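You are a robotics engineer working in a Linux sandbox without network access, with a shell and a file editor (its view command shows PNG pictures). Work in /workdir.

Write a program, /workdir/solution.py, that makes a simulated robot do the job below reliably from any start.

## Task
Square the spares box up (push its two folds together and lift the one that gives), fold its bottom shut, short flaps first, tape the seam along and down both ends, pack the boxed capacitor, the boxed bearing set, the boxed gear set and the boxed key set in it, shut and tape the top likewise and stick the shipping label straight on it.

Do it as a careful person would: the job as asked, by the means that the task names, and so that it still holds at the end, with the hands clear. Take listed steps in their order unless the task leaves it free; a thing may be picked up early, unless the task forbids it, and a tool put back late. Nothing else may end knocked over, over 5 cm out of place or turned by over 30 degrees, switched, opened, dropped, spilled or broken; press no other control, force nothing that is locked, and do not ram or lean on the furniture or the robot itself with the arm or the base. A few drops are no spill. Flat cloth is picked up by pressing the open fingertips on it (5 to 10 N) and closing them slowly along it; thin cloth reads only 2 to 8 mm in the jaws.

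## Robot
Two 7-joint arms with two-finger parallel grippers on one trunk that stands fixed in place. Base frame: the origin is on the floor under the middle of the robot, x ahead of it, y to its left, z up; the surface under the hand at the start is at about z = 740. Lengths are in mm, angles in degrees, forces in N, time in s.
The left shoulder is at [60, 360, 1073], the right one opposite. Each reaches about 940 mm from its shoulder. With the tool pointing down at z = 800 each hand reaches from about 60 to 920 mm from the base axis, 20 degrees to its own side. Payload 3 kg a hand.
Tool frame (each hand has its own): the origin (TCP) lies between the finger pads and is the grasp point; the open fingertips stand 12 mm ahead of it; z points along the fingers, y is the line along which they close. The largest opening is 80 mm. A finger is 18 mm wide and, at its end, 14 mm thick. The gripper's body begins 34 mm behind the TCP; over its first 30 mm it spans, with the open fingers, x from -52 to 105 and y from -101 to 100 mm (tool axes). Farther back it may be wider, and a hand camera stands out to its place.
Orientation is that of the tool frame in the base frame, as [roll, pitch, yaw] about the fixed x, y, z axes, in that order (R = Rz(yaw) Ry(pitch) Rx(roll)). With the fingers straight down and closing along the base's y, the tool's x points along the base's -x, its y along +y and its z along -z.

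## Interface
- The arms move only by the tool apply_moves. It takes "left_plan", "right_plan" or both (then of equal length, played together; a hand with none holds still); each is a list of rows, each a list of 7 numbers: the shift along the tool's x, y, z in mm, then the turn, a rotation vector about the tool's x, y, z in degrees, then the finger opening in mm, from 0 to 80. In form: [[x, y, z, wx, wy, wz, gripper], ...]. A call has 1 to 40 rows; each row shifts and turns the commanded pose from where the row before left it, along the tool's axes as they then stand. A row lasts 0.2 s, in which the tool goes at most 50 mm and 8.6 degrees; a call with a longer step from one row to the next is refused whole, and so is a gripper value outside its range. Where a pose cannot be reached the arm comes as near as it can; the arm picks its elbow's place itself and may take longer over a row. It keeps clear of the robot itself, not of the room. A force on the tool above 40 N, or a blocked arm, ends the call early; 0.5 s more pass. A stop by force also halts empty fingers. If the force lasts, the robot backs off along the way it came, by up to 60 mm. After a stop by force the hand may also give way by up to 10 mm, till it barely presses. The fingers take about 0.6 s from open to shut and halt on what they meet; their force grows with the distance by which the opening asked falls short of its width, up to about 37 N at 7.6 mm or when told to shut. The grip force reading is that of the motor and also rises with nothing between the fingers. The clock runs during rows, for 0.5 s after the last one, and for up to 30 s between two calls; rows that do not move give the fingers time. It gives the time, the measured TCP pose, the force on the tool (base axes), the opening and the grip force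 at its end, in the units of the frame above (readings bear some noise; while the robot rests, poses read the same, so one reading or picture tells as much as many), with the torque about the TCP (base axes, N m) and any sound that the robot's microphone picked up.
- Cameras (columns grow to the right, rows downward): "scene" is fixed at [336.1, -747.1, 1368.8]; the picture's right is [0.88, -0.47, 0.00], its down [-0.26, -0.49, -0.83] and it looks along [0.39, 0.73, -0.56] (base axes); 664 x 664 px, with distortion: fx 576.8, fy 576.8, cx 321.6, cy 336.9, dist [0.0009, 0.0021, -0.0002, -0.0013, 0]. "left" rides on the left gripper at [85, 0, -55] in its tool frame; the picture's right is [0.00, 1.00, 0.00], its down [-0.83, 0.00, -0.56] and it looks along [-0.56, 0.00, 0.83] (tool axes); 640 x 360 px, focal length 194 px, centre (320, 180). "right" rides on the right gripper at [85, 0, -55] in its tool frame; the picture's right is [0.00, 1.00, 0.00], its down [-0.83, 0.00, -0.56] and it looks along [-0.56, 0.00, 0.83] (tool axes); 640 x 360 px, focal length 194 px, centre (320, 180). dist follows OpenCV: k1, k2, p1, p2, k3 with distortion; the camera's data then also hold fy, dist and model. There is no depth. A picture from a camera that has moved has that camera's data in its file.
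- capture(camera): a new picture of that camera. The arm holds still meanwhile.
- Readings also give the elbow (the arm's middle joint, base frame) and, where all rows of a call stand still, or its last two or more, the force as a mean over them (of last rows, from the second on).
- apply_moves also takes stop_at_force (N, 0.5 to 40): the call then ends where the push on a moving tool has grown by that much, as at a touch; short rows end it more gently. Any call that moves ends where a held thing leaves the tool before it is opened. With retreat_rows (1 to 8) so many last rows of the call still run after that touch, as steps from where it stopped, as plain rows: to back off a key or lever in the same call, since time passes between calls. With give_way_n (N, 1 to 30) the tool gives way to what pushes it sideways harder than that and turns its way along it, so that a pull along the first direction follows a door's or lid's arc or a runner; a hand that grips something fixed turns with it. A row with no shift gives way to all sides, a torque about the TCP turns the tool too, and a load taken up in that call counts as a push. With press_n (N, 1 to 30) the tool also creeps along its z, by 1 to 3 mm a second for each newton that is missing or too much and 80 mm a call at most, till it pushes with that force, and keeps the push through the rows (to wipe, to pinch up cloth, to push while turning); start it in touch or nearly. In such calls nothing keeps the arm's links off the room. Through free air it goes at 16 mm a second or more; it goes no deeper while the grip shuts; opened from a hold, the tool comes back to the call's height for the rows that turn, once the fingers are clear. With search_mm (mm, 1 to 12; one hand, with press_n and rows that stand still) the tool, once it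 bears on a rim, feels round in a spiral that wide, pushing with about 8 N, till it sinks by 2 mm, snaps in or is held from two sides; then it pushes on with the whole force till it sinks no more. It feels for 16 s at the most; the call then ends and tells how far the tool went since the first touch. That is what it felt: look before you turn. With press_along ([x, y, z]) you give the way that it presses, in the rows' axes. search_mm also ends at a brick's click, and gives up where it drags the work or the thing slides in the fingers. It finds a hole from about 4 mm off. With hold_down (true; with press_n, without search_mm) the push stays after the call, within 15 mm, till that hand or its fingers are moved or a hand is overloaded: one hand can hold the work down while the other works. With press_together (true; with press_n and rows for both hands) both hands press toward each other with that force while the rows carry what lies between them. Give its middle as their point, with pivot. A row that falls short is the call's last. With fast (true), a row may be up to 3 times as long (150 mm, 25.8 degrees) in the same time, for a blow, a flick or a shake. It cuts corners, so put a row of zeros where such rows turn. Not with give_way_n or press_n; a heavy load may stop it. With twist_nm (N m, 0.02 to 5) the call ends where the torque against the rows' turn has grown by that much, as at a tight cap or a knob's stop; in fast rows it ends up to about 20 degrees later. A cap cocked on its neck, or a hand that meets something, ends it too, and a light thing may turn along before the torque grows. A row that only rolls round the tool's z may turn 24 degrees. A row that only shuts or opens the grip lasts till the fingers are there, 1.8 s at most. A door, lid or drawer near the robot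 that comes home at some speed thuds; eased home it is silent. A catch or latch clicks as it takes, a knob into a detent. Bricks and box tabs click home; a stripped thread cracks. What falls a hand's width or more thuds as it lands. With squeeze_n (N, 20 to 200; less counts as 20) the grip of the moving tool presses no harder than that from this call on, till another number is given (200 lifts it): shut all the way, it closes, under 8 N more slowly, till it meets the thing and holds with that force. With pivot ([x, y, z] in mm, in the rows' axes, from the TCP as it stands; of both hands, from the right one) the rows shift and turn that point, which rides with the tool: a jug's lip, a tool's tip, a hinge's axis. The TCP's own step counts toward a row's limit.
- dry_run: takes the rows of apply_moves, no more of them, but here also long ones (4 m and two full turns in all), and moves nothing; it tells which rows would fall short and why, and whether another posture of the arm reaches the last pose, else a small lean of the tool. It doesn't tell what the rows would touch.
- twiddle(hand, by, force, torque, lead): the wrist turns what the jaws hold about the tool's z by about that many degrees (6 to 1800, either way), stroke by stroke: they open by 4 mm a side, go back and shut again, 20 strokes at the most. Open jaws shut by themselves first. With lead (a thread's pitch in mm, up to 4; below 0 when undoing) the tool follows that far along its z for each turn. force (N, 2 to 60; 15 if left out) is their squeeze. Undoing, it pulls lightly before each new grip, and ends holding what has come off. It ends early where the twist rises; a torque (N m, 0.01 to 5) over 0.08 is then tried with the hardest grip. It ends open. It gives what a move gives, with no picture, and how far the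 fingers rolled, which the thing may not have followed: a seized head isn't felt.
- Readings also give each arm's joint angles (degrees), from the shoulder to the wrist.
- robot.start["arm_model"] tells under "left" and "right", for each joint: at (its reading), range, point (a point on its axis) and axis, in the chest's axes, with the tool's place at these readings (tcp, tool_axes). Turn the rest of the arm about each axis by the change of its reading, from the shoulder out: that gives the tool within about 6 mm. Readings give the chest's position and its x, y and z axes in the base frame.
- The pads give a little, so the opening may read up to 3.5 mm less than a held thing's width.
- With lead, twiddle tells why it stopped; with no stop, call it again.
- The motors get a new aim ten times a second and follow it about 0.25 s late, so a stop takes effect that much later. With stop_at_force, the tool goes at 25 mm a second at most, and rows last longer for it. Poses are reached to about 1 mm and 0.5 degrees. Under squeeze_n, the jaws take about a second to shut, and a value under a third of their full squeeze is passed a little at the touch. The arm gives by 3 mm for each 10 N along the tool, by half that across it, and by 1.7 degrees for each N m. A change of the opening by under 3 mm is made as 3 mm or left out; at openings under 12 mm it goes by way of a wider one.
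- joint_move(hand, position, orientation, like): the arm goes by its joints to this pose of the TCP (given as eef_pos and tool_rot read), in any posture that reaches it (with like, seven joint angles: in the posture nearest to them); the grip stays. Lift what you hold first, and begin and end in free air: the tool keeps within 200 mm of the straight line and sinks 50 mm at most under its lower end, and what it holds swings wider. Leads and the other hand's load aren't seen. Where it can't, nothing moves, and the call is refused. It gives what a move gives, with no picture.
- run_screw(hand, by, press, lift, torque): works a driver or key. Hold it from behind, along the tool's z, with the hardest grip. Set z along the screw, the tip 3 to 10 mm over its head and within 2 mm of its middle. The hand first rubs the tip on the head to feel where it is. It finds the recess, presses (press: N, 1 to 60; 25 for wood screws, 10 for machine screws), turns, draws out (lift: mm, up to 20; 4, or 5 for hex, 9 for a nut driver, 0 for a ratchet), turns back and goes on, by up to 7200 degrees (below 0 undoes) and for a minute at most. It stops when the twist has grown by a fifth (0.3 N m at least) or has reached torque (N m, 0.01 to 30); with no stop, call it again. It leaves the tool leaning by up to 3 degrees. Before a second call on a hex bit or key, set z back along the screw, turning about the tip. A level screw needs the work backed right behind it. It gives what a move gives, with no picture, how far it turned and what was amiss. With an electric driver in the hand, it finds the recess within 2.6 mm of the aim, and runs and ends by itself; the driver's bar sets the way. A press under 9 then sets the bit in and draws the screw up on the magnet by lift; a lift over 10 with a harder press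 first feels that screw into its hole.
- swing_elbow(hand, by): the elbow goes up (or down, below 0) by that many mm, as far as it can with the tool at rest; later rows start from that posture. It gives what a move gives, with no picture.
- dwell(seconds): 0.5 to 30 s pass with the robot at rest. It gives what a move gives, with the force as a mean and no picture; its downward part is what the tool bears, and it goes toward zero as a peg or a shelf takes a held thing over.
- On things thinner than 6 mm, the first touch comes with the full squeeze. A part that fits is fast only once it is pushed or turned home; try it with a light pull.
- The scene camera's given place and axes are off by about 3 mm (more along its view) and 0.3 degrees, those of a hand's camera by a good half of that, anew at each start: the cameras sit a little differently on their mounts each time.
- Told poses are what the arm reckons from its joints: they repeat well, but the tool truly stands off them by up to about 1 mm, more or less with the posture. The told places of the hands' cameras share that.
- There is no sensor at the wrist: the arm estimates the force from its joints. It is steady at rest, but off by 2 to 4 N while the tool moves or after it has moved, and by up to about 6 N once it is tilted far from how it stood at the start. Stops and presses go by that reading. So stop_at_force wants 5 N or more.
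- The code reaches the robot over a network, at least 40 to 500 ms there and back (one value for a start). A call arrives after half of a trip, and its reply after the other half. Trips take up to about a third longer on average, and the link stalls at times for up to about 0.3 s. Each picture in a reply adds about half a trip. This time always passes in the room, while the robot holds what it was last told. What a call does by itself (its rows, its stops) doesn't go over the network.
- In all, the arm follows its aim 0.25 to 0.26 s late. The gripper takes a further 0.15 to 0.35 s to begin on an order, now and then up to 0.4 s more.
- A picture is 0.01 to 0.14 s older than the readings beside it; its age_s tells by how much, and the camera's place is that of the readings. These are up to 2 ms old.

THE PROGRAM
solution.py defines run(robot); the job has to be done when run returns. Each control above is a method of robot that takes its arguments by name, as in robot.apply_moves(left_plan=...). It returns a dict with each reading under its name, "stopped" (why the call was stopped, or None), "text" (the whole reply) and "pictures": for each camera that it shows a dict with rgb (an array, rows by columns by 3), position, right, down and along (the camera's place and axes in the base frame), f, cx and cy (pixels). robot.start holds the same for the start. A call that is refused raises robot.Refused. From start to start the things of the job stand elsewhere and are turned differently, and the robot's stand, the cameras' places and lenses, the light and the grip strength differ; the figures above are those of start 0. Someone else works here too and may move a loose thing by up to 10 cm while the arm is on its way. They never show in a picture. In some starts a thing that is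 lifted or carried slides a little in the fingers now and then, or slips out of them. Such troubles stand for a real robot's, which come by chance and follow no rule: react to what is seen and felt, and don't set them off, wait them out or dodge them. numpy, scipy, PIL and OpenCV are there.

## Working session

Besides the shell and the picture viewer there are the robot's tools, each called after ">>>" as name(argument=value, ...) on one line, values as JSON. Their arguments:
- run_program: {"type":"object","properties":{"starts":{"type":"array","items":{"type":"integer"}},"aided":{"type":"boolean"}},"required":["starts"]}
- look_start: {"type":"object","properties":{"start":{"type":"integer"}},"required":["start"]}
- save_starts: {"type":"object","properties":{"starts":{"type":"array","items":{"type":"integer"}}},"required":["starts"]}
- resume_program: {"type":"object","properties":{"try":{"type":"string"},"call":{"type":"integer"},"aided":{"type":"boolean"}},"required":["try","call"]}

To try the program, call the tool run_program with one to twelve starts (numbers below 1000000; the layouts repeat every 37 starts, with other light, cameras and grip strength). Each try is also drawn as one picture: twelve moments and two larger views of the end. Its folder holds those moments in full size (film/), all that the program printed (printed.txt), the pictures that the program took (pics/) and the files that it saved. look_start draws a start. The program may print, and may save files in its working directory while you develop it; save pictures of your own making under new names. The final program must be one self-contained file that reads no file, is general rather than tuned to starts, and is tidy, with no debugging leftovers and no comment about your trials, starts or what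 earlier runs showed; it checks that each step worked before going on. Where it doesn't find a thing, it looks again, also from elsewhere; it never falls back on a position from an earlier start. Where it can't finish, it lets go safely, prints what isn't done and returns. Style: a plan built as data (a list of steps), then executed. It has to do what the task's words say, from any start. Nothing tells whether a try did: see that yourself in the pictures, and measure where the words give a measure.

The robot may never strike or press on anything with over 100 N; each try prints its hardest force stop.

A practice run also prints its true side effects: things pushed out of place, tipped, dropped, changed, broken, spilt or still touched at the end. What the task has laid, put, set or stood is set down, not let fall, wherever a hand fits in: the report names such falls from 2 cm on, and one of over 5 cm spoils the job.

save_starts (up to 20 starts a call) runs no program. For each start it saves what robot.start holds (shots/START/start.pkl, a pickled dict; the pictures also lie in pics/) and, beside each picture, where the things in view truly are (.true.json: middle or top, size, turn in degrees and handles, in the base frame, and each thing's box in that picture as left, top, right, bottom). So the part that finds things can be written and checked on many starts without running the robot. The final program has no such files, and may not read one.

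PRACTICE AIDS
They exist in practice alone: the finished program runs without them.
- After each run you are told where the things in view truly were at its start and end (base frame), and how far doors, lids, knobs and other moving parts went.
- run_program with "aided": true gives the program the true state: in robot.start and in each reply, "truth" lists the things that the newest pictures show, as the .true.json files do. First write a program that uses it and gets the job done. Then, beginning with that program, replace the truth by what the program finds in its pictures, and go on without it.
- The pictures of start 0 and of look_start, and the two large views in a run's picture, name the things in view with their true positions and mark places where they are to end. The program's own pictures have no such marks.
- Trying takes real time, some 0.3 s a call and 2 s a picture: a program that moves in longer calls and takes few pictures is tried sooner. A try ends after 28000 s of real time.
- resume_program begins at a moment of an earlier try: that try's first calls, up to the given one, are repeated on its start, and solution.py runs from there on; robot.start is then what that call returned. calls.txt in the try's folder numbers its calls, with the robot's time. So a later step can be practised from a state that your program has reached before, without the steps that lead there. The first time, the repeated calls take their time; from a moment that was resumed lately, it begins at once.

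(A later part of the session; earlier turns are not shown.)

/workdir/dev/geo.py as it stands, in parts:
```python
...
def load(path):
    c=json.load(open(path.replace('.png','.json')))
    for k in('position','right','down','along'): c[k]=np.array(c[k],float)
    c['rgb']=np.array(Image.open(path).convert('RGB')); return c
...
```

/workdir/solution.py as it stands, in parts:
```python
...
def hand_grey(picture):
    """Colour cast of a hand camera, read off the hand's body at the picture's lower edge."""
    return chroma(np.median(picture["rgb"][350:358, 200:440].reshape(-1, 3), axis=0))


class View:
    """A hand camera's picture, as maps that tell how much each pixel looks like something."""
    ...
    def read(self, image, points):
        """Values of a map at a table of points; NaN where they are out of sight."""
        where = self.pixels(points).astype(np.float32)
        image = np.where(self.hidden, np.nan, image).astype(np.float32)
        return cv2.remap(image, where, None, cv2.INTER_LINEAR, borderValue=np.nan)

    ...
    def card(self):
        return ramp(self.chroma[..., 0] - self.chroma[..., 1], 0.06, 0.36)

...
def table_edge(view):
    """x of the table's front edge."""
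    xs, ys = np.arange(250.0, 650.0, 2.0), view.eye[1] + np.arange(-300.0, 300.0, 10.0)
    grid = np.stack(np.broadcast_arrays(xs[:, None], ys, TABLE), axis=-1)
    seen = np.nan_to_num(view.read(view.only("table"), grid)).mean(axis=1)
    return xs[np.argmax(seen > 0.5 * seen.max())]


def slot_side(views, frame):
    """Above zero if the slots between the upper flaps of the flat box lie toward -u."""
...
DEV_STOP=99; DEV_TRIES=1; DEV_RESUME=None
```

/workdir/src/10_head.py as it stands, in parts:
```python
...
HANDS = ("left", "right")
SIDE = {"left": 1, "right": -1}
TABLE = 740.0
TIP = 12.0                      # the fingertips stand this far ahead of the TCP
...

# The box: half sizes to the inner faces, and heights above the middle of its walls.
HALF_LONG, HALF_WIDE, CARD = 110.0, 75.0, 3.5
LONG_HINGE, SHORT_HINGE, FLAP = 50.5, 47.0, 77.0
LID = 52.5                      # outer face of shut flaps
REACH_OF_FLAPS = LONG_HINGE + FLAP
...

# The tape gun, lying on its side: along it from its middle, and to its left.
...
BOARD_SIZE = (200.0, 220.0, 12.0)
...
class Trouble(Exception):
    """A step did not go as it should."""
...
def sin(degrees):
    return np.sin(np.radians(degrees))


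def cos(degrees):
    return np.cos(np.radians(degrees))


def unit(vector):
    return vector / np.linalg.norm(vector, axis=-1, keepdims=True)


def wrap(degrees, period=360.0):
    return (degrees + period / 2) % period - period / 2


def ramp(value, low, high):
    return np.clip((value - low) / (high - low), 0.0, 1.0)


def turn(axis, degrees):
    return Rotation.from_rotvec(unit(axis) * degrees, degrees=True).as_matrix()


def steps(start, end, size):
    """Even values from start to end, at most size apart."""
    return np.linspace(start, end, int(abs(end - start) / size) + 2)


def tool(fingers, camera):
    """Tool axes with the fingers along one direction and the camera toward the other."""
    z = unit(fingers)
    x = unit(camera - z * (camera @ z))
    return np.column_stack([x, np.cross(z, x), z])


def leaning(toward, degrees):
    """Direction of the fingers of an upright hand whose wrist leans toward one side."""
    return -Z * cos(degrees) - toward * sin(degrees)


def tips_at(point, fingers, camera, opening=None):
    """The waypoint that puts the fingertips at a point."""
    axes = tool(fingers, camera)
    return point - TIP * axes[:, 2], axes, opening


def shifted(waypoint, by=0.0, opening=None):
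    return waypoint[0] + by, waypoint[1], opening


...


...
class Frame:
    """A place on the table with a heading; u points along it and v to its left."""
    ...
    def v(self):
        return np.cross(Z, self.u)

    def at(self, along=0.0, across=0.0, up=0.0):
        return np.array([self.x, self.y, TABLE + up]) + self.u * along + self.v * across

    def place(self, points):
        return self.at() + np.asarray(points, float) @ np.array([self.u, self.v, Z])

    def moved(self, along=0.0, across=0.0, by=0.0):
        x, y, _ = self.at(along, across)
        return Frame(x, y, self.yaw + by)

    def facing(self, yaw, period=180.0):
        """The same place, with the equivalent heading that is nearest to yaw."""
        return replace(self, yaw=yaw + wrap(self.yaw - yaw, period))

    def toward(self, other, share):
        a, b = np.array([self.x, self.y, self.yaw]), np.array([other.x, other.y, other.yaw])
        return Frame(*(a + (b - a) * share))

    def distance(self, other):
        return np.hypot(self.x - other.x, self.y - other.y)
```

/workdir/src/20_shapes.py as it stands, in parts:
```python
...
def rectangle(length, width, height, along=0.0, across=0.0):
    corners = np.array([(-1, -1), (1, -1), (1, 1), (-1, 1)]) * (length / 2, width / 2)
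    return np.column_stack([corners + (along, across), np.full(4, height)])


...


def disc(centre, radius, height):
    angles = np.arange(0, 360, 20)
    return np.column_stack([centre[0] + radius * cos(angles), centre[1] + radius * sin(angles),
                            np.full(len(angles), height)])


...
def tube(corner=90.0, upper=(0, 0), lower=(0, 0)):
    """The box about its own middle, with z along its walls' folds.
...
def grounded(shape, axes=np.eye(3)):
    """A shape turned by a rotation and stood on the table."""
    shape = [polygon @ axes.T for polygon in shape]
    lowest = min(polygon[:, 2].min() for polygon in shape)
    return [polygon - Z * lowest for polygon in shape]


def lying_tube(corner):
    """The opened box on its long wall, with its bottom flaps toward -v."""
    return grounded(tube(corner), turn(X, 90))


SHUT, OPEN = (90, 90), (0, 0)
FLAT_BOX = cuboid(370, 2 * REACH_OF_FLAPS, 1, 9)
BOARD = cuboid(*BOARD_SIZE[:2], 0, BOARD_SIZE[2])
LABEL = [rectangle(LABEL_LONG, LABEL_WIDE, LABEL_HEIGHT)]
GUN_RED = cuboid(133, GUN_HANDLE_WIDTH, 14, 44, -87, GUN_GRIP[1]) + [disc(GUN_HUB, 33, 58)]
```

```bash
cd /workdir && cat > src/40_arms.py <<'EOF'
# ---------------------------------------------------------------------------- moving
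# A waypoint is (TCP position, tool axes, finger opening or None to keep it).

def angle_between(axes, other):
    return np.degrees(Rotation.from_matrix(axes.T @ other).magnitude())


class ArmModel:
    """Kinematics of one arm, to choose postures that leave room in every joint."""

    EASY, LEEWAY = np.array([10, 10, 5, 120, 0, 65, -45]), np.array([80, 60, 60, 80, 120, 100, 200])

    def __init__(self, start, hand):
        model, chest = start["arm_model"][hand], np.array(start["chest position"])
        self.zero, (self.low, self.high) = np.array(model["at"]), np.array(model["range"]).T
        self.points, self.axes = model["point"] + chest, unit(np.array(model["axis"]))
        self.tcp, self.tool = model["tcp"] + chest, np.array(model["tool_axes"]).T

    def forward(self, joints):
        """Tool position and axes, and their Jacobian."""
        turns = Rotation.from_rotvec(self.axes * (joints - self.zero)[:, None], degrees=True).as_matrix()
        rotation, shift, points, axes = np.eye(3), np.zeros(3), [], []
        for point, axis, own in zip(self.points, self.axes, turns):
            points.append(rotation @ point + shift)
            axes.append(rotation @ axis)
            shift, rotation = shift + rotation @ (point - own @ point), rotation @ own
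        tcp = rotation @ self.tcp + shift
        return tcp, rotation @ self.tool, np.hstack([np.cross(axes, tcp - points) / 300, axes]).T

    def solve(self, waypoint, joints):
        """Joint angles for a waypoint near the given ones, and by how much they miss it."""
        for count in range(40):
            tcp, axes, jacobian = self.forward(joints)
            miss = np.r_[(waypoint[0] - tcp) / 300, Rotation.from_matrix(waypoint[1] @ axes.T).as_rotvec()]
            inverse = jacobian.T @ np.linalg.inv(jacobian @ jacobian.T + 1e-4 * np.eye(6))
            relief = -0.3 * ((2 * joints - self.low - self.high) / (self.high - self.low)) ** 7 * (count < 32)
            change = inverse @ miss + relief - inverse @ jacobian @ relief
            size = np.abs(change).max()
            joints = np.clip(joints + np.degrees(change) * min(1, 0.3 / (size + 1e-9)), self.low, self.high)
            if size < 2e-4:
                break
        return joints, 300 * np.linalg.norm(miss)

    def posture(self, waypoint):
        """The easiest joint angles for a waypoint, and how awkward they are."""
        found = []
        for roll in (20, -70, -160, 100):
            joints, miss = self.solve(waypoint, np.r_[self.EASY[:6], roll].astype(float))
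            room = np.minimum(joints - self.low, self.high - joints).min()
            found.append((joints, 10 * miss + np.sum(((joints - self.EASY) / self.LEEWAY) ** 2) + max(0, 15 - room)))
        return min(found, key=lambda option: option[1])


class Arms:
    """Both arms: their readings, their cameras and moves through waypoints."""

    def __init__(self, robot):
        self.robot, self.reply = robot, robot.start
        self.models = {hand: ArmModel(robot.start, hand) for hand in HANDS}
        self.grey = {hand: hand_grey(robot.start["pictures"][hand]) for hand in HANDS}
        self.aim = {hand: (*self.pose(hand), 80.0) for hand in HANDS}

    def pose(self, hand):
        axes = Rotation.from_euler("xyz", self.reply[f"{hand}_tool_rot"], degrees=True).as_matrix()
        return np.array(self.reply[f"{hand}_eef_pos"], float), axes

    def force(self, hand):
        return np.array(self.reply[f"{hand}_ft_force"], float)

    def width(self, hand):
        return self.reply[f"{hand}_width"]

    def joints(self, hand):
        return np.array(self.reply[f"{hand}_joint angles"], float)

    def heard(self, sound):
        return bool(re.search(f"heard.*{sound}", self.reply["text"]))

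    def look(self, hand):
        return View(self.robot.capture(camera=hand)["pictures"][hand], self.grey[hand], self.width(hand))

    def wait(self, seconds):
        self.reply = self.robot.dwell(seconds=seconds)

    def rows(self, paths, step, spin):
        """Rows that take the hands through paths of equal length, and the last waypoints."""
        now, rows = {hand: self.aim[hand] for hand in paths}, {hand: [] for hand in paths}
        for goals in zip(*paths.values()):
            count = max(int(max(np.linalg.norm(goal[0] - now[hand][0]) / step,
                                angle_between(now[hand][1], goal[1]) / spin) - 1e-6) + 1
                        for hand, goal in zip(paths, goals))
            for hand, goal in zip(paths, goals):
                position, axes, opening = now[hand]
                opening = opening if goal[2] is None else float(goal[2])
                twist = Rotation.from_matrix(axes.T @ goal[1]).as_rotvec(degrees=True) / count
                for _ in range(count):
                    rows[hand].append([*(axes.T @ (goal[0] - position) / count).tolist(), *twist.tolist(), opening])
                    axes = axes @ Rotation.from_rotvec(twist, degrees=True).as_matrix()
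                now[hand] = (goal[0], goal[1], opening)
        return rows, now

    def move(self, paths, step=45, spin=8, rest=0, **options):
        """Follow paths with at most step mm and spin degrees a row, then rest for some rows.

        With stop_at_force it tells whether something was touched; any other stop is trouble.
        """
        rows, ends = self.rows(paths, step, spin)
        for hand in rows:
            rows[hand] += [[0.0] * 6 + [ends[hand][2]]] * rest
        for first in range(0, len(rows[hand]), 40):
            plans = {f"{hand}_plan": rows[hand][first:first + 40] for hand in rows}
            try:
                self.reply = self.robot.apply_moves(**plans, **options)
                stop = self.reply["stopped"] or ("out of reach" if "out of reach" in self.reply["text"] else None)
            except self.robot.Refused as refusal:
                stop = f"refused: {refusal}"
            if stop:
                self.aim.update({hand: (*self.pose(hand), ends[hand][2]) for hand in paths})
                if "stop_at_force" in options and "force" in stop:
                    return True
                raise Trouble(f"the {' and the '.join(paths)} hand stopped ({stop})")
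        self.aim.update(ends)
        return False

    def go(self, hand, *waypoints, **options):
        return self.move({hand: waypoints}, **options)

    def both(self, path, **options):
        """Move each hand through the waypoints that a function gives for it."""
        return self.move({hand: path(hand) for hand in HANDS}, **options)

    def grip(self, hands, opening, **options):
        self.move({hand: [shifted(self.aim[hand], opening=opening)] for hand in hands}, rest=2, **options)

    def rise(self, hands=HANDS, height=CLEAR):
        low = [hand for hand in hands if self.aim[hand][0][2] < TABLE + height - 1]
        if low:
            self.move({hand: [raised(self.aim[hand], height)] for hand in low})

    def swing(self, hand, waypoint, like):
        position, axes, _ = waypoint
        self.reply = self.robot.joint_move(
            hand=hand, position=position.tolist(), like=self.models[hand].solve(waypoint, like)[0].tolist(),
            orientation=Rotation.from_matrix(axes).as_euler("xyz", degrees=True).tolist())
        arrived = not self.reply["stopped"]
        self.aim[hand] = (*((position, axes) if arrived else self.pose(hand)), self.aim[hand][2])
        if not arrived:
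            raise Trouble(f"the {hand} arm stopped ({self.reply['stopped']})")

    def travel(self, goals):
        """Take hands up, over everything on the table and down to their goals."""
        self.rise(goals)
        for hand, goal in goals.items():
            joints, _ = self.models[hand].posture(goal)
            if np.abs(joints - self.joints(hand)).max() > 75 or angle_between(self.aim[hand][1], goal[1]) > 120:
                try:
                    self.swing(hand, shifted(raised(goal), SIDE[hand] * 70 * Y - 40 * X), joints)
                except self.robot.Refused:
                    self.move({name: [(PARK[name], *self.aim[name][1:])] for name in goals})
                    self.swing(hand, (PARK[hand], *goal[1:]), joints)
        self.move({hand: [raised(goal), goal] for hand, goal in goals.items()})

    def travel_both(self, goal):
        self.travel({hand: goal(hand) for hand in HANDS})


EOF
python3 - <<'EOF'
import re
p='/workdir/src/10_head.py'; s=open(p).read()
s=s.replace('''TIP = 12.0                      # the fingertips stand this far ahead of the TCP
''','''TIP = 12.0                      # the fingertips stand this far ahead of the TCP
CLEAR = 320.0                   # at this height above the table a hand passes over everything
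SHOULDER = {hand: np.array([60.0, 360.0 * SIDE[hand]]) for hand in HANDS}
PARK = {hand: np.array([440.0, 330.0 * SIDE[hand], 1100.0]) for hand in HANDS}
''')
s=s.replace('''REACH_OF_FLAPS = LONG_HINGE + FLAP
''','''REACH_OF_FLAPS = LONG_HINGE + FLAP
HALF_FLAT = HALF_LONG + HALF_WIDE
''')
s=s.replace('''    return waypoint[0] + by, waypoint[1], opening
''','''    return waypoint[0] + by, waypoint[1], opening


def raised(waypoint, height=CLEAR):
    """A waypoint, lifted to a height above the table if it is lower."""
    return shifted(waypoint, Z * max(0.0, TABLE + height - waypoint[0][2]), waypoint[2])
''')
open(p,'w').write(s)
EOF
cat > src/50_scene.py <<'EOF'
# ---------------------------------------------------------------------------- the workbench

@dataclass(frozen=True)
class Thing:
    """Something on the table: how it looks, and where and with which hands to search for it."""
    name: str
    shape: list
    looks: object
    hands: tuple
    region: Frame
    reach: tuple
    swing: float
    footprint: tuple
    least: float


FLAT = Thing("flat box", FLAT_BOX, View.card, HANDS, Frame(630, -80, 0), (200, 300), 90, (370, 255), 0.5)
TRAY = Thing("picking board", BOARD, View.card, ("left",), Frame(670, 290, 0), (220, 220), 90, BOARD_SIZE[:2], 0.4)
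GUN = Thing("tape gun", GUN_RED, View.red, ("right",), Frame(630, -450, 0), (200, 200), 60, (307, 130), 0.45)
FEEDER = Thing("label", LABEL, View.bright, HANDS, Frame(840, -290, 0), (170, 210), 50, (150, 125), 0.6)


class Bench:
    """What is known about the table and the things on it."""

    def __init__(self, robot):
        self.arms = Arms(robot)
        self.edge = None
        self.places = {}
        self.box, self.corner, self.upright = None, 0.0, False
        self.upper, self.lower = OPEN, OPEN

    @property
    def mid(self):
        """Height of the middle of the standing box's walls."""
        return LID if self.upright else REACH_OF_FLAPS - 1.5

    def views_from(self, x, y, height):
        """Pictures from both hands, with their cameras toward the robot."""
        self.arms.travel_both(lambda hand: (np.array([x, y + SIDE[hand] * 240, TABLE + height]), tool(-Z, -X), 80))
        return {hand: self.arms.look(hand) for hand in HANDS}

    def views_of(self, frame, height):
        """Pictures of a place from its left and from its right."""
        self.arms.travel_both(lambda hand: (
            frame.at(up=height) + SIDE[hand] * 125 * Y - 25 * X, tool(-Z, SIDE[hand] * Y), 80))
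        return [self.arms.look(hand) for hand in HANDS]

    def search(self, things):
        """Find things from high up, from one place after the other until all are seen."""
        for x, y in ((470, -50), (600, -130), (600, 100), (400, 0)):
            views = self.views_from(x, y, 410)
            self.edge = self.edge or np.mean([table_edge(view) for view in views.values()])
            for thing in list(things):
                evidence = [(views[hand], thing.looks(views[hand])) for hand in thing.hands]
                frame, quality = fit(evidence, thing.shape, thing.region, thing.reach, thing.swing, 12)
                if quality > thing.least:
                    self.places[thing.name] = frame
                    things = [other for other in things if other is not thing]
            if not things:
                return
        raise Trouble("not found: " + ", ".join(thing.name for thing in things))

    def see_flat_box(self):
        """Look at the flat box; u comes to point from the fold that lies on the table to the other."""
        for _ in range(3):
            guess = self.places[FLAT.name]
            views = self.views_of(guess, CLEAR)
            box, quality = fit([(view, view.card()) for view in views], FLAT_BOX, guess, (130, 130), 90, 14)
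            if quality < FLAT.least:
                self.search([FLAT])
                continue
            self.places[FLAT.name] = self.box = box.moved(by=180 * (slot_side(views, box) < 0))
            if box.distance(guess) < 50:
                return self.box
        raise Trouble("the flat box is not to be seen")

    def see_box(self, shapes, least=0.5):
        """Look at the opened box, and tell which of some shapes it has."""
        for _ in range(2):
            guess = self.box
            evidence = [(view, view.card()) for view in self.views_of(guess, 370)]
            for reach, swing, coarse in ((24, 9, 6), (130, 90, 14)):
                fits = {key: fit(evidence, shape, guess, (reach, reach), swing, coarse) for key, shape in shapes.items()}
                best = max(fits, key=lambda key: fits[key][1])
                if fits[best][1] > least:
                    self.box = fits[best][0]
                    if self.box.distance(guess) < 50:
                        return best
                    break
        raise Trouble("the box is not where, or not as, it should be")

    def roomiest(self, size, yaws, near):
        """The place for an oblong, turned through some yaws, that is clear of things and in reach."""
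        obstacles = np.vstack([
            self.places[thing.name].place(border(*thing.footprint)) for thing in (TRAY, GUN, FEEDER)])[:, :2]
        spots = np.stack(np.meshgrid(near + np.arange(-40, 90, 10), np.arange(-300, 150, 10)), axis=-1).reshape(-1, 2)
        room = np.full(len(spots), 45.0)
        for yaw in yaws:
            local = (obstacles - spots[:, None]) @ turn(Z, yaw)[:2, :2]
            room = np.minimum(room, (np.abs(local) - np.array(size) / 2).max(axis=2).min(axis=1))
        far = np.max([np.linalg.norm(spots - shoulder, axis=1) for shoulder in SHOULDER.values()], axis=0)
        cost = 0.1 * np.abs(spots[:, 0] - near) + 0.05 * far + 0.5 * np.maximum(far - 760, 0) - room
        return Frame(*spots[cost.argmin()], yaws[-1])

    def spot(self, yaw):
        """Where the standing box has room for the work on it, at a yaw."""
        x = max(self.edge + 18 + (HALF_LONG * abs(cos(yaw)) + HALF_WIDE * abs(sin(yaw))), 520 + 30 * abs(cos(yaw)))
        return Frame(x, self.roomiest((290, 370), [0], max(self.edge + 125, 550)).y, yaw)


def survey(bench):
    bench.search([FLAT, TRAY, GUN, FEEDER])


EOF
python3 - <<'EOF'
p='/workdir/src/20_shapes.py'; s=open(p).read()
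s=s.replace('''def disc(centre''','''def border(length, width):
    """Points all round an oblong on the table."""
    corners = rectangle(length, width, 0)
    return np.linspace(corners, np.roll(corners, 1, axis=0), 12).reshape(-1, 3)


def disc(centre''')
open(p,'w').write(s)
EOF
cat > src/60_box.py <<'EOF'
# ---------------------------------------------------------------------------- squaring the box up

def drag_flat_box(arms, box, goal):
    """Press the flat box with both hands, slide it to a place and turn it there."""
    line = Frame(box.x, box.y, -90 - (goal.yaw - box.yaw) / 2)
    there = Frame(goal.x, goal.y, line.yaw)

    def press(frame, hand, height):
        return tips_at(frame.at(-SIDE[hand] * 105, 0, height), -Z, -SIDE[hand] * frame.u, 40)

    arms.travel_both(lambda hand: press(line, hand, 90))
    arms.both(lambda hand: [press(line, hand, 20)], step=25)
    arms.both(lambda hand: [press(line, hand, 4.5)], step=4, rest=1)
    path = [there.moved(by=angle) for angle in steps(0, goal.yaw - box.yaw, 6)]
    arms.both(lambda hand: [press(frame, hand, 4.5) for frame in path], step=14)
    arms.both(lambda hand: [press(path[-1], hand, 30)], step=15)


def place_flat_box(bench):
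    """Bring the flat box to lie across the table, bottom flaps toward the robot, with room at its folds."""
    for _ in range(7):
        box = bench.see_flat_box().facing(-90, 360)
        yaw = box.yaw + np.clip(-90 - box.yaw, -80, 80)
        goal = bench.roomiest((410, 255), steps(box.yaw, yaw, 10), max(bench.edge + 140, 560))
        if abs(box.yaw + 90) < 6 and box.distance(goal) < 22:
            return
        drag_flat_box(bench.arms, box, goal)
        bench.places[FLAT.name] = goal
    raise Trouble("the flat box does not follow the hands")


def fold_pushers(box, corner, roll, push):
    """Waypoints of two shut hands that hold the box by its outer folds at a corner angle.

    At roll 0 the box rests on its short wall, at 1 the folds are level, at 2 it rests on its long wall.
    """
    long, short = 2 * HALF_LONG, 2 * HALF_WIDE
    level = np.degrees(np.arctan2(long * sin(corner), short + long * cos(corner)))
    tilt = np.interp(roll, [0, 1, 2], [0, level, corner])
    foot = box.at(HALF_LONG - HALF_WIDE, 0, CARD + 1 + 2 * min(roll, 2 - roll))
    folds = {"left": foot + long * (Z * sin(corner - tilt) - box.u * cos(corner - tilt)),
             "right": foot + short * (Z * sin(tilt) + box.u * cos(tilt))}
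    inward = unit(folds["right"] - folds["left"]) * (push - 1.4 * CARD * min(1.41, 1 / cos(corner / 2)) * sin(corner / 2))
    leans = {"left": np.clip((corner - 60) * 0.5, 0, 36), "right": np.clip((corner - 90) * 0.3, 0, 10)}
    waypoints = {}
    for hand in HANDS:
        outward = -SIDE[hand] * box.u
        camera, _, fingers = tool(leaning(outward, leans[hand]), outward).T
        waypoints[hand] = tips_at(folds[hand] + SIDE[hand] * inward + 3 * fingers + 9 * camera, fingers, camera, 0)
    return waypoints


def open_box(bench):
    """Push the folds together, lift the one that gives and bend the creases past square."""
    arms = bench.arms
    place_flat_box(bench)
    box = bench.box

    def follow(states, **options):
        arms.both(lambda hand: [fold_pushers(box, *state)[hand] for state in states], **options)

    apart = fold_pushers(box, 0, 0, -11)
    arms.travel_both(lambda hand: shifted(apart[hand], 90 * Z, 0))
    arms.both(lambda hand: [shifted(apart[hand], 18 * Z)], step=25)
    if arms.both(lambda hand: [apart[hand]], step=4, stop_at_force=12):
        raise Trouble("a hand met something beside the flat box")
    follow([(0, 0, 7)], step=3, rest=2)
    follow([(corner, 0, 8) for corner in range(2, 17, 2)], step=6, rest=2)
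    follow([(corner, ramp(corner, 16, 46), 8 - 5 * ramp(corner, 16, 50)) for corner in range(18, 131, 4)], step=12)
    arms.wait(6)
    follow([(corner, 2 - ramp(corner, 40, 90), 3) for corner in range(126, 39, -4)], step=15)
    arms.both(lambda hand: [shifted(arms.aim[hand], -SIDE[hand] * 40 * box.u)], step=10)
    bench.box = box.moved(-25)
    see_lying_box(bench)


def see_lying_box(bench):
    bench.corner = bench.see_box({corner: lying_tube(corner) for corner in range(20, 81, 6)})
    if bench.corner < 30:
        raise Trouble("the box has not opened")


def pinch(box, hand, mid, opening=None, lift=0.0, corner=90.0, along=85.0, lean=0.0, spread=0.0):
    """The waypoint at which a hand holds a long flap of the standing box near its upper corner."""
    side, slant = SIDE[hand], HALF_WIDE + CARD / 2
    hinge = box.at(side * (slant * cos(corner) - along), side * slant * sin(corner), mid + LONG_HINGE)
    bend = turn(box.u, -side * spread)
    axes = bend @ tool(leaning(-side * box.u, lean), -side * box.u)
    return hinge + bend @ Z * (FLAP - 6 + lift), axes, opening


def check_pinch(arms, hands):
    for hand in hands:
        if not 1.2 < arms.width(hand) < 6:
            raise Trouble(f"the {hand} hand does not hold its flap")


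def stand_box(bench):
    """Take the lying box by its upper long flap and stand it on its top flaps."""
    arms, box, corner = bench.arms, bench.box, bench.corner
    goal, rise = bench.spot(-90), (HALF_WIDE + CARD / 2) * sin(corner)
    held = pinch(goal, "left", bench.mid, corner=corner, along=92)

    def hold(share, lift=0.0, opening=None):
        frame = box.toward(goal, share)
        position, axes, _ = pinch(frame, "left", 0, lift=lift, corner=corner, along=92)
        tip = turn(frame.u, 90 * (1 - share))
        height = np.interp(share, [0, 0.2, 0.8, 1], [rise + CARD / 2, 165, 165, bench.mid + 8])
        return frame.at(up=height) + tip @ (position - frame.at()), turn(frame.u, -14 * (1 - share)) @ tip @ axes, opening

    arms.travel({"left": shifted(hold(0, 45), 70 * Z, 45), "right": (PARK["right"], tool(-Z, -Y), 80)})
    arms.go("left", hold(0, 45), step=25)
    if arms.go("left", hold(0), step=5, stop_at_force=10):
        raise Trouble("the hand met the flap instead of taking it")
    arms.grip(["left"], 0)
    check_pinch(arms, ["left"])
    arms.go("left", *[hold(share) for share in steps(0.1, 1, 0.1)], step=20, spin=5, rest=2)
    check_pinch(arms, ["left"])
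    arms.go("left", shifted(held, 0.5 * Z), step=3, rest=1)
    arms.grip(["left"], 40)
    bench.box = goal
    see_standing_box(bench, range(44, 81, 6))


def see_standing_box(bench, corners):
    bench.corner = bench.see_box({corner: grounded(tube(corner)) for corner in corners})


def take_flaps(bench, **stance):
    """Pinch both long flaps of the standing box."""
    arms = bench.arms
    arms.travel_both(lambda hand: pinch(bench.box, hand, bench.mid, 50, 45, **stance))
    if arms.both(lambda hand: [pinch(bench.box, hand, bench.mid, **stance)], step=5, stop_at_force=10):
        raise Trouble("a hand met a flap instead of taking it")
    arms.grip(HANDS, 0)
    check_pinch(arms, HANDS)


def release_flaps(arms):
    arms.grip(HANDS, 36)
    arms.both(lambda hand: [shifted(arms.aim[hand], -45 * arms.aim[hand][1][:, 2])], step=25)


def square_box(bench):
    """Bend the standing box past square by its long flaps, until it stays square."""
    arms, stance = bench.arms, {"along": 92, "lean": 15}
    for _ in range(3):
        start, goal = bench.box, bench.spot(-90)
        take_flaps(bench, corner=bench.corner, **stance)
        if bench.corner < 90:
            path = [(start.toward(goal, share), np.interp(share, [0, 1], [bench.corner, 132])) for share in steps(0, 1, 0.08)]
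            arms.both(lambda hand: [pinch(box, hand, bench.mid, corner=corner, **stance) for box, corner in path], step=10)
            arms.wait(2)
            bench.corner = 132
        arms.both(lambda hand: [pinch(goal, hand, bench.mid, corner=corner, **stance)
                                for corner in steps(bench.corner, 90, 6)], step=10, rest=2)
        release_flaps(arms)
        bench.box = goal
        see_standing_box(bench, range(72, 103, 3))
        if abs(bench.corner - 90) < 4:
            return
    raise Trouble("the box does not stay square")


EOF
cat > src/90_plan.py <<'EOF'
# ---------------------------------------------------------------------------- the job

@dataclass(frozen=True)
class Step:
    name: str
    action: object
    arguments: tuple = ()
    tries: int = 3


PLAN = [
    Step("find the things", survey),
    Step("push the box open", open_box),
    Step("stand it bottom up", stand_box),
    Step("square it", square_box),
]


def let_go(bench):
    bench.arms.grip(HANDS, 60)
    bench.arms.rise()


def attempt(bench, step):
    for _ in range(step.tries):
        try:
            step.action(bench, *step.arguments)
            return True
        except (Trouble, bench.arms.robot.Refused) as trouble:
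            print(f"{step.name}: {trouble}")
            let_go(bench)
    return False


def run(robot):
    bench = Bench(robot)
    for index, step in enumerate(PLAN):
        if not attempt(bench, step):
            print("Not done:", "; ".join(left.name for left in PLAN[index:]))
            return
    print("The box is packed, taped and labelled.")
EOF
cat > dev/harness.py <<'EOF'


# ======== DEV HARNESS
import pickle as _pk, glob as _glob, sys as _sys, json as _json
np.set_printoptions(precision=1,suppress=True,linewidth=200)
_T={}
class _Proxy:
    def __init__(s,robot,n,start):
        s._r=robot; s.n=n; s.start=start; s.Refused=robot.Refused; s.t=0; s.log=open('log.txt','w')
    def __getattr__(s,name):
        f=getattr(s._r,name)
        def call(**kw):
            try: r=f(**kw)
            except s.Refused as e:
                s.log.write(f'REFUSED {name} {e}\n'); s.log.flush(); print('   refused',name,str(e)[:120]); raise
            s.n+=1; s.t=r.get('time',s.t)
            for t in r.get('truth',[]): _T[t['name'].replace('spares box ','')]=t
            who=[]; fr=_sys._getframe(1)
            while fr and len(who)<4:
                if fr.f_code.co_name not in('move','go','both','<lambda>','<dictcomp>','<listcomp>'): who.append(f'{fr.f_code.co_name}:{fr.f_lineno}')
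                fr=fr.f_back
            L=f"{s.n} t{s.t} {name} {'<'.join(who[:3])}"
            if name=='capture':
                L+=' '+kw['camera']; s.pics=getattr(s,'pics',0)+1
                if 'truth' in r: _pk.dump(dict(_T),open(f'truth_{s.n}.pkl','wb'))
            elif 'left_eef_pos' in r:
                L+=''.join(f" | {h[0]} {np.array(r[h+'_eef_pos'])} F{np.array(r[h+'_ft_force'])} w{r[h+'_width']}" for h in HANDS)
            ex=[l for l in r['text'].split('\n') if l and not l.startswith(('time','left_','right_','chest','left joints','right joints','hardest','stops so far'))] if name!='capture' else []
            if r.get('stopped'): L+=f" STOP {r['stopped']}"
            s.log.write(L+''.join('\n      >> '+l[:300] for l in ex)+'\n'); s.log.flush()
            return r
        return call
def _truth(bench):
    t=_T.get('spares box')
    if not t or bench.box is None: return ''
    g=lambda n:_T.get(n,{}).get('now')
    cs=[np.array(_T[w+' wall']['centre'],float) for w in('left','right') if w+' wall' in _T]
    c=np.mean(cs,axis=0) if len(cs)==2 else np.zeros(3)
    return f"err {np.array([bench.box.x-c[0],bench.box.y-c[1],wrap(bench.box.yaw-t['yaw'],180)])} z{c[2]-740:.0f} tilt{t['tilt']} cor {bench.corner:.0f}/{g('left wall')} B{[g(f'{w} bottom flap') for w in('left','right','front','back')]} T{[g(f'{w} top flap') for w in('left','right','front','back')]}"
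_fit=fit
def fit(*a,**k):
    r=_fit(*a,**k); _ROBOT.log.write(f'      fit {np.array([r[0].x,r[0].y,r[0].yaw])} q{r[1]:.2f}\n'); return r
def run(robot):
    global _ROBOT
    first=0
    if DEV_RESUME:
        d=_glob.glob(f'/workdir/runs/{DEV_RESUME[0]}_*')[0]; st=_pk.load(open(f'{d}/state_{DEV_RESUME[1]}.pkl','rb')); first=DEV_RESUME[1]
        _ROBOT=_Proxy(robot,st['n'],st['start']); bench=Bench(_ROBOT); bench.arms.aim=st['aim']; bench.arms.reply=st['reply']
        def back(v): return Frame(*v[1:]) if isinstance(v,tuple) and v[:1]==('F',) else {k:back(x) for k,x in v.items()} if isinstance(v,dict) else v
        bench.__dict__.update(back(st['bench']))
    else:
        _ROBOT=_Proxy(robot,0,robot.start); bench=Bench(_ROBOT)
    def flat(v): return ('F',v.x,v.y,v.yaw) if isinstance(v,Frame) else {k:flat(x) for k,x in v.items()} if isinstance(v,dict) else v
    def save(i): _pk.dump(dict(n=_ROBOT.n,start=dict(_ROBOT.start),aim=bench.arms.aim,reply=dict(bench.arms.reply),bench=flat({k:v for k,v in bench.__dict__.items() if k!='arms'})),open(f'state_{i}.pkl','wb'))
    for i,step in enumerate(PLAN):
        if i<first: continue
        save(i)
        if i>=DEV_STOP: break
        _ROBOT.log.write(f'== {i} {step.name}\n'); n0=_ROBOT.n
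        ok=attempt(bench,replace(step,tries=min(step.tries,DEV_TRIES)))
        print(f'{i}@{n0} {step.name[:14]} t{_ROBOT.t:.0f}',_truth(bench))
        if not ok: print('FAILED'); return
    save(len(PLAN)); print('end @',_ROBOT.n)
EOF
cat > dev/build.sh <<'EOF'
#!/bin/bash
# build.sh final | build.sh dev [stop=99] [tries=3] [resume_run resume_step]
cd /workdir; cat src/*.py > solution.py
if [ "$1" != final ]; then
  cat dev/harness.py >> solution.py
  R=None; [ -n "$4" ] && R="('$4',$5)" && python3 -c "
import pickle,glob; d=glob.glob('/workdir/runs/$4_*')[0]; print('resume',d.split('/')[-1],'call',pickle.load(open(d+'/state_$5.pkl','rb'))['n'])"
  echo "DEV_STOP=${2:-99}; DEV_TRIES=${3:-3}; DEV_RESUME=$R" >> solution.py
fi
python3 -c "import ast;ast.parse(open('solution.py').read())"; python3 -m pyflakes solution.py 2>/dev/null | head
EOF
chmod +x dev/build.sh; dev/build.sh dev 99 1; python3 -c "
import solution" ; rm -rf __pycache__
```

```text
(no output)
```

>>> run_program(starts=[8], aided=true)

```text
start 8: the program crashed; ended at 4 s after 3 calls; force stops 0; side effects: none; picture: runs/042_start8/film.png
truly, at the start (base frame, mm): spares box middle [531.0, 21.0, 742.0], turned 9.0 degrees; boxed capacitor middle [698.0, 417.0, 767.0], turned -157.0 degrees; spares box inside top [538.0, -24.0, 818.0], turned 9.0 degrees; boxed bearing set middle [604.0, 377.0, 766.0], turned -152.0 degrees; boxed gear set middle [742.0, 321.0, 769.0], turned -162.0 degrees; boxed key set middle [652.0, 273.0, 765.0], turned -145.0 degrees; shipping label middle [790.0, -232.0, 815.0], turned -105.0 degrees; spares box front bottom flap middle [545.0, -67.0, 742.0], turned to 0.0 degrees (shut 90.0, open 0.0); spares box left bottom flap middle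 [509.0, -69.0, 748.0], turned to 0.0 degrees (shut 90.0, open 0.0); spares box back bottom flap middle [693.0, -45.0, 751.0], turned to 0.0 degrees (shut 90.0, open 0.0); spares box right bottom flap middle [727.0, -36.0, 744.0], turned to -0.0 degrees (shut 90.0, open 0.0); spares box left wall middle [497.0, 15.0, 748.0], turned to 2.0 degrees (shut 90.0, open 0.0); label feeder middle [815.0, -239.0, 777.0], turned -105.0 degrees; spares box back wall middle [680.0, 43.0, 751.0], turned to 178.0 degrees (shut 90.0, open 0.0); picking board middle [677.0, 346.0, 746.0], turned -154.0 degrees; spares box left top flap middle [484.0, 99.0, 748.0], turned to 0.0 degrees (shut 90.0, open 0.0)
truly, at the end (base frame, mm): spares box middle [531.0, 21.0, 742.0], turned 9.0 degrees; boxed capacitor middle [698.0, 417.0, 767.0], turned -157.0 degrees; spares box inside top [538.0, -24.0, 818.0], turned 9.0 degrees; boxed bearing set middle [604.0, 377.0, 766.0], turned -152.0 degrees; boxed gear set middle [742.0, 321.0, 769.0], turned -162.0 degrees; boxed key set middle [652.0, 273.0, 765.0], turned -145.0 degrees; shipping label middle [790.0, -232.0, 815.0], turned -105.0 degrees; spares box left top flap middle [484.0, 99.0, 748.0], turned to 0.0 degrees (shut 90.0, open 0.0); spares box front top flap middle [518.0, 108.0, 742.0], turned to 0.0 degrees (shut 90.0, open 0.0); spares box left wall middle [497.0, 15.0, 748.0], turned to 2.0 degrees (shut 90.0, open 0.0); spares box back top flap middle [666.0, 131.0, 751.0], turned to 0.0 degrees (shut 90.0, open 0.0)
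truly, parts that move: spares box front bottom flap turns from 90 (shut) to 0 (open) degrees: 0 at the start, 0 to 0 on the way, 0 at the end; spares box left bottom flap turns from 90 (shut) to 0 (open) degrees: 0 at the start, 0 to 0 on the way, 0 at the end; spares box back bottom flap turns from 90 (shut) to 0 (open) degrees: 0 at the start, 0 to 0 on the way, 0 at the end; spares box right bottom flap turns from 90 (shut) to 0 (open) degrees: -0 at the start, -0 to -0 on the way, -0 at the end; spares box left wall turns from 90 (shut) to 0 (open) degrees: 2 at the start, 2 to 2 on the way, 2 at the end; spares box back wall turns from 90 (shut) to 0 (open) degrees: 178 at the start, 178 to 178 on the way, 178 at the end; spares box left top flap turns from 90 (shut) to 0 (open) degrees: 0 at the start, 0 to 0 on the way, 0 at the end; spares box front top flap turns from 90 (shut) to 0 (open) degrees: 0 at the start, 0 to 0 on the way, 0 at the end
Traceback (most recent call last):
  File "solution.py", line 923, in run
    ok=attempt(bench,replace(step,tries=min(step.tries,DEV_TRIES)))
  File "solution.py", line 849, in attempt
    step.action(bench, *step.arguments)
    ~~~~~~~~~~~^^^^^^^^^^^^^^^^^^^^^^^^
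  File "solution.py", line 656, in survey
    bench.search([FLAT, TRAY, GUN, FEEDER])
    ~~~~~~~~~~~~^^^^^^^^^^^^^^^^^^^^^^^^^^^
  File "solution.py", line 595, in search
    views = self.views_from(x, y, 410)
  File "solution.py", line 584, in views_from
    return {hand: self.arms.look(hand) for hand in HANDS}
                  ~~~~~~~~~~~~~~^^^^^^
  File "solution.py", line 457, in look
    return View(self.robot.capture(camera=hand)["pictures"][hand], self.grey[hand], self.width(hand))
                ~~~~~~~~~~~~~~~~~~^^^^^^^^^^^^^
  File "solution.py", line 887, in call
    L+=' '+kw['camera']; s.pics=getattr(s,'pics',0)+1
                                ~~~~~~~~~~~~~~~~~~~^~
TypeError: unsupported operand type(s) for +: 'function' and 'int'
```

```bash
cd /workdir && sed -i "s/; s.pics=getattr(s,'pics',0)+1//" dev/harness.py && dev/build.sh dev 99 1; wc -l src/*
```

```text
  159 src/10_head.py
   66 src/20_shapes.py
  152 src/30_vision.py
  166 src/40_arms.py
  115 src/50_scene.py
  164 src/60_box.py
   41 src/90_plan.py
  863 total
```

>>> run_program(starts=[8], aided=true)

```text
start 8: the program ran to its end; ended at 146 s after 63 calls; force stops 0; side effects: none; picture: runs/043_start8/film.png
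truly, at the start (base frame, mm): spares box middle [531.0, 21.0, 742.0], turned 9.0 degrees; boxed capacitor middle [698.0, 417.0, 767.0], turned -157.0 degrees; spares box inside top [538.0, -24.0, 818.0], turned 9.0 degrees; boxed bearing set middle [604.0, 377.0, 766.0], turned -152.0 degrees; boxed gear set middle [742.0, 321.0, 769.0], turned -162.0 degrees; boxed key set middle [652.0, 273.0, 765.0], turned -145.0 degrees; shipping label middle [790.0, -232.0, 815.0], turned -105.0 degrees; spares box front bottom flap middle [545.0, -67.0, 742.0], turned to 0.0 degrees (shut 90.0, open 0.0); spares box left bottom flap middle [509.0, -69.0, 748.0], turned to 0.0 degrees (shut 90.0, open 0.0); spares box back bottom flap middle [693.0, -45.0, 751.0], turned to 0.0 degrees (shut 90.0, open 0.0); spares box right bottom flap middle [727.0, -36.0, 744.0], turned to -0.0 degrees (shut 90.0, open 0.0); spares box left wall middle [497.0, 15.0, 748.0], turned to 2.0 degrees (shut 90.0, open 0.0); label feeder middle [815.0, -239.0, 777.0], turned -105.0 degrees; spares box back wall middle [680.0, 43.0, 751.0], turned to 178.0 degrees (shut 90.0, open 0.0); picking board middle [677.0, 346.0, 746.0], turned -154.0 degrees; spares box left top flap middle [484.0, 99.0, 748.0], turned to 0.0 degrees (shut 90.0, open 0.0)
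truly, at the end (base frame, mm): spares box middle [444.0, -32.0, 866.0], turned -90.0 degrees; boxed capacitor middle [698.0, 417.0, 767.0], turned -157.0 degrees; spares box inside top [520.0, -32.0, 911.0], turned -90.0 degrees; boxed gear set middle [742.0, 321.0, 769.0], turned -162.0 degrees; shipping label middle [790.0, -232.0, 815.0], turned -105.0 degrees; spares box left bottom flap middle [520.0, 81.0, 951.0], turned to -1.5 degrees (shut 90.0, open 0.0); spares box right bottom flap middle [520.0, -145.0, 951.0], turned to -1.3 degrees (shut 90.0, open 0.0); spares box front bottom flap middle [443.0, -32.0, 955.0], turned to -0.9 degrees (shut 90.0, open 0.0); spares box back bottom flap middle [597.0, -31.0, 955.0], turned to -0.3 degrees (shut 90.0, open 0.0); spares box left wall middle [520.0, 80.0, 866.0], turned to 90.3 degrees (shut 90.0, open 0.0); spares box right wall middle [521.0, -144.0, 866.0], turned to 90.3 degrees (shut 90.0, open 0.0); spares box back wall middle [597.0, -31.0, 866.0], turned to 89.7 degrees (shut 90.0, open 0.0); spares box left top flap middle [520.0, 80.0, 782.0], turned to 0.3 degrees (shut 90.0, open 0.0); spares box right top flap middle [520.0, -144.0, 782.0], turned to -0.0 degrees (shut 90.0, open 0.0); spares box front top flap middle [444.0, -32.0, 778.0], turned to 0.3 degrees (shut 90.0, open 0.0); spares box back top flap middle [597.0, -31.0, 778.0], turned to 0.4 degrees (shut 90.0, open 0.0)
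truly, parts that move: spares box front bottom flap turns from 90 (shut) to 0 (open) degrees: 0 at the start, -1 to 0.5 on the way, -0.9 at the end; spares box left bottom flap turns from 90 (shut) to 0 (open) degrees: 0 at the start, -3.7 to 0 on the way, -1.5 at the end; spares box back bottom flap turns from 90 (shut) to 0 (open) degrees: 0 at the start, -6.8 to 0.6 on the way, -0.3 at the end; spares box right bottom flap turns from 90 (shut) to 0 (open) degrees: -0 at the start, -1.3 to -0 on the way, -1.3 at the end; spares box left wall turns from 90 (shut) to 0 (open) degrees: 2 at the start, 2 to 133.1 on the way, 90.3 at the end; spares box back wall turns from 90 (shut) to 0 (open) degrees: 178 at the start, 46.9 to 178 on the way, 89.7 at the end; spares box left top flap turns from 90 (shut) to 0 (open) degrees: 0 at the start, 0 to 0.4 on the way, 0.3 at the end; spares box front top flap turns from 90 (shut) to 0 (open) degrees: 0 at the start, 0 to 0.3 on the way, 0.3 at the end
0@0 find the thing t4 
1@4 push the box o t90 err [-2.4  4.6  0.7] z62 tilt0 cor 50/51.8 B[0.0, -0.0, 0.1, 0.4] T[0.3, -0.0, 0.0, 0.4]
2@39 stand it botto t119 err [-0.8  1.9  0.7] z126 tilt90 cor 74/74.5 B[0.0, -0.0, 0.5, 0.2] T[0.3, -0.0, 0.0, 0.4]
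3@51 square it t144 err [-0.9  1.6  0.9] z126 tilt90 cor 90/90.3 B[-1.5, -1.3, -0.9, -0.3] T[0.3, -0.0, 0.0, 0.4]
end @ 63
```

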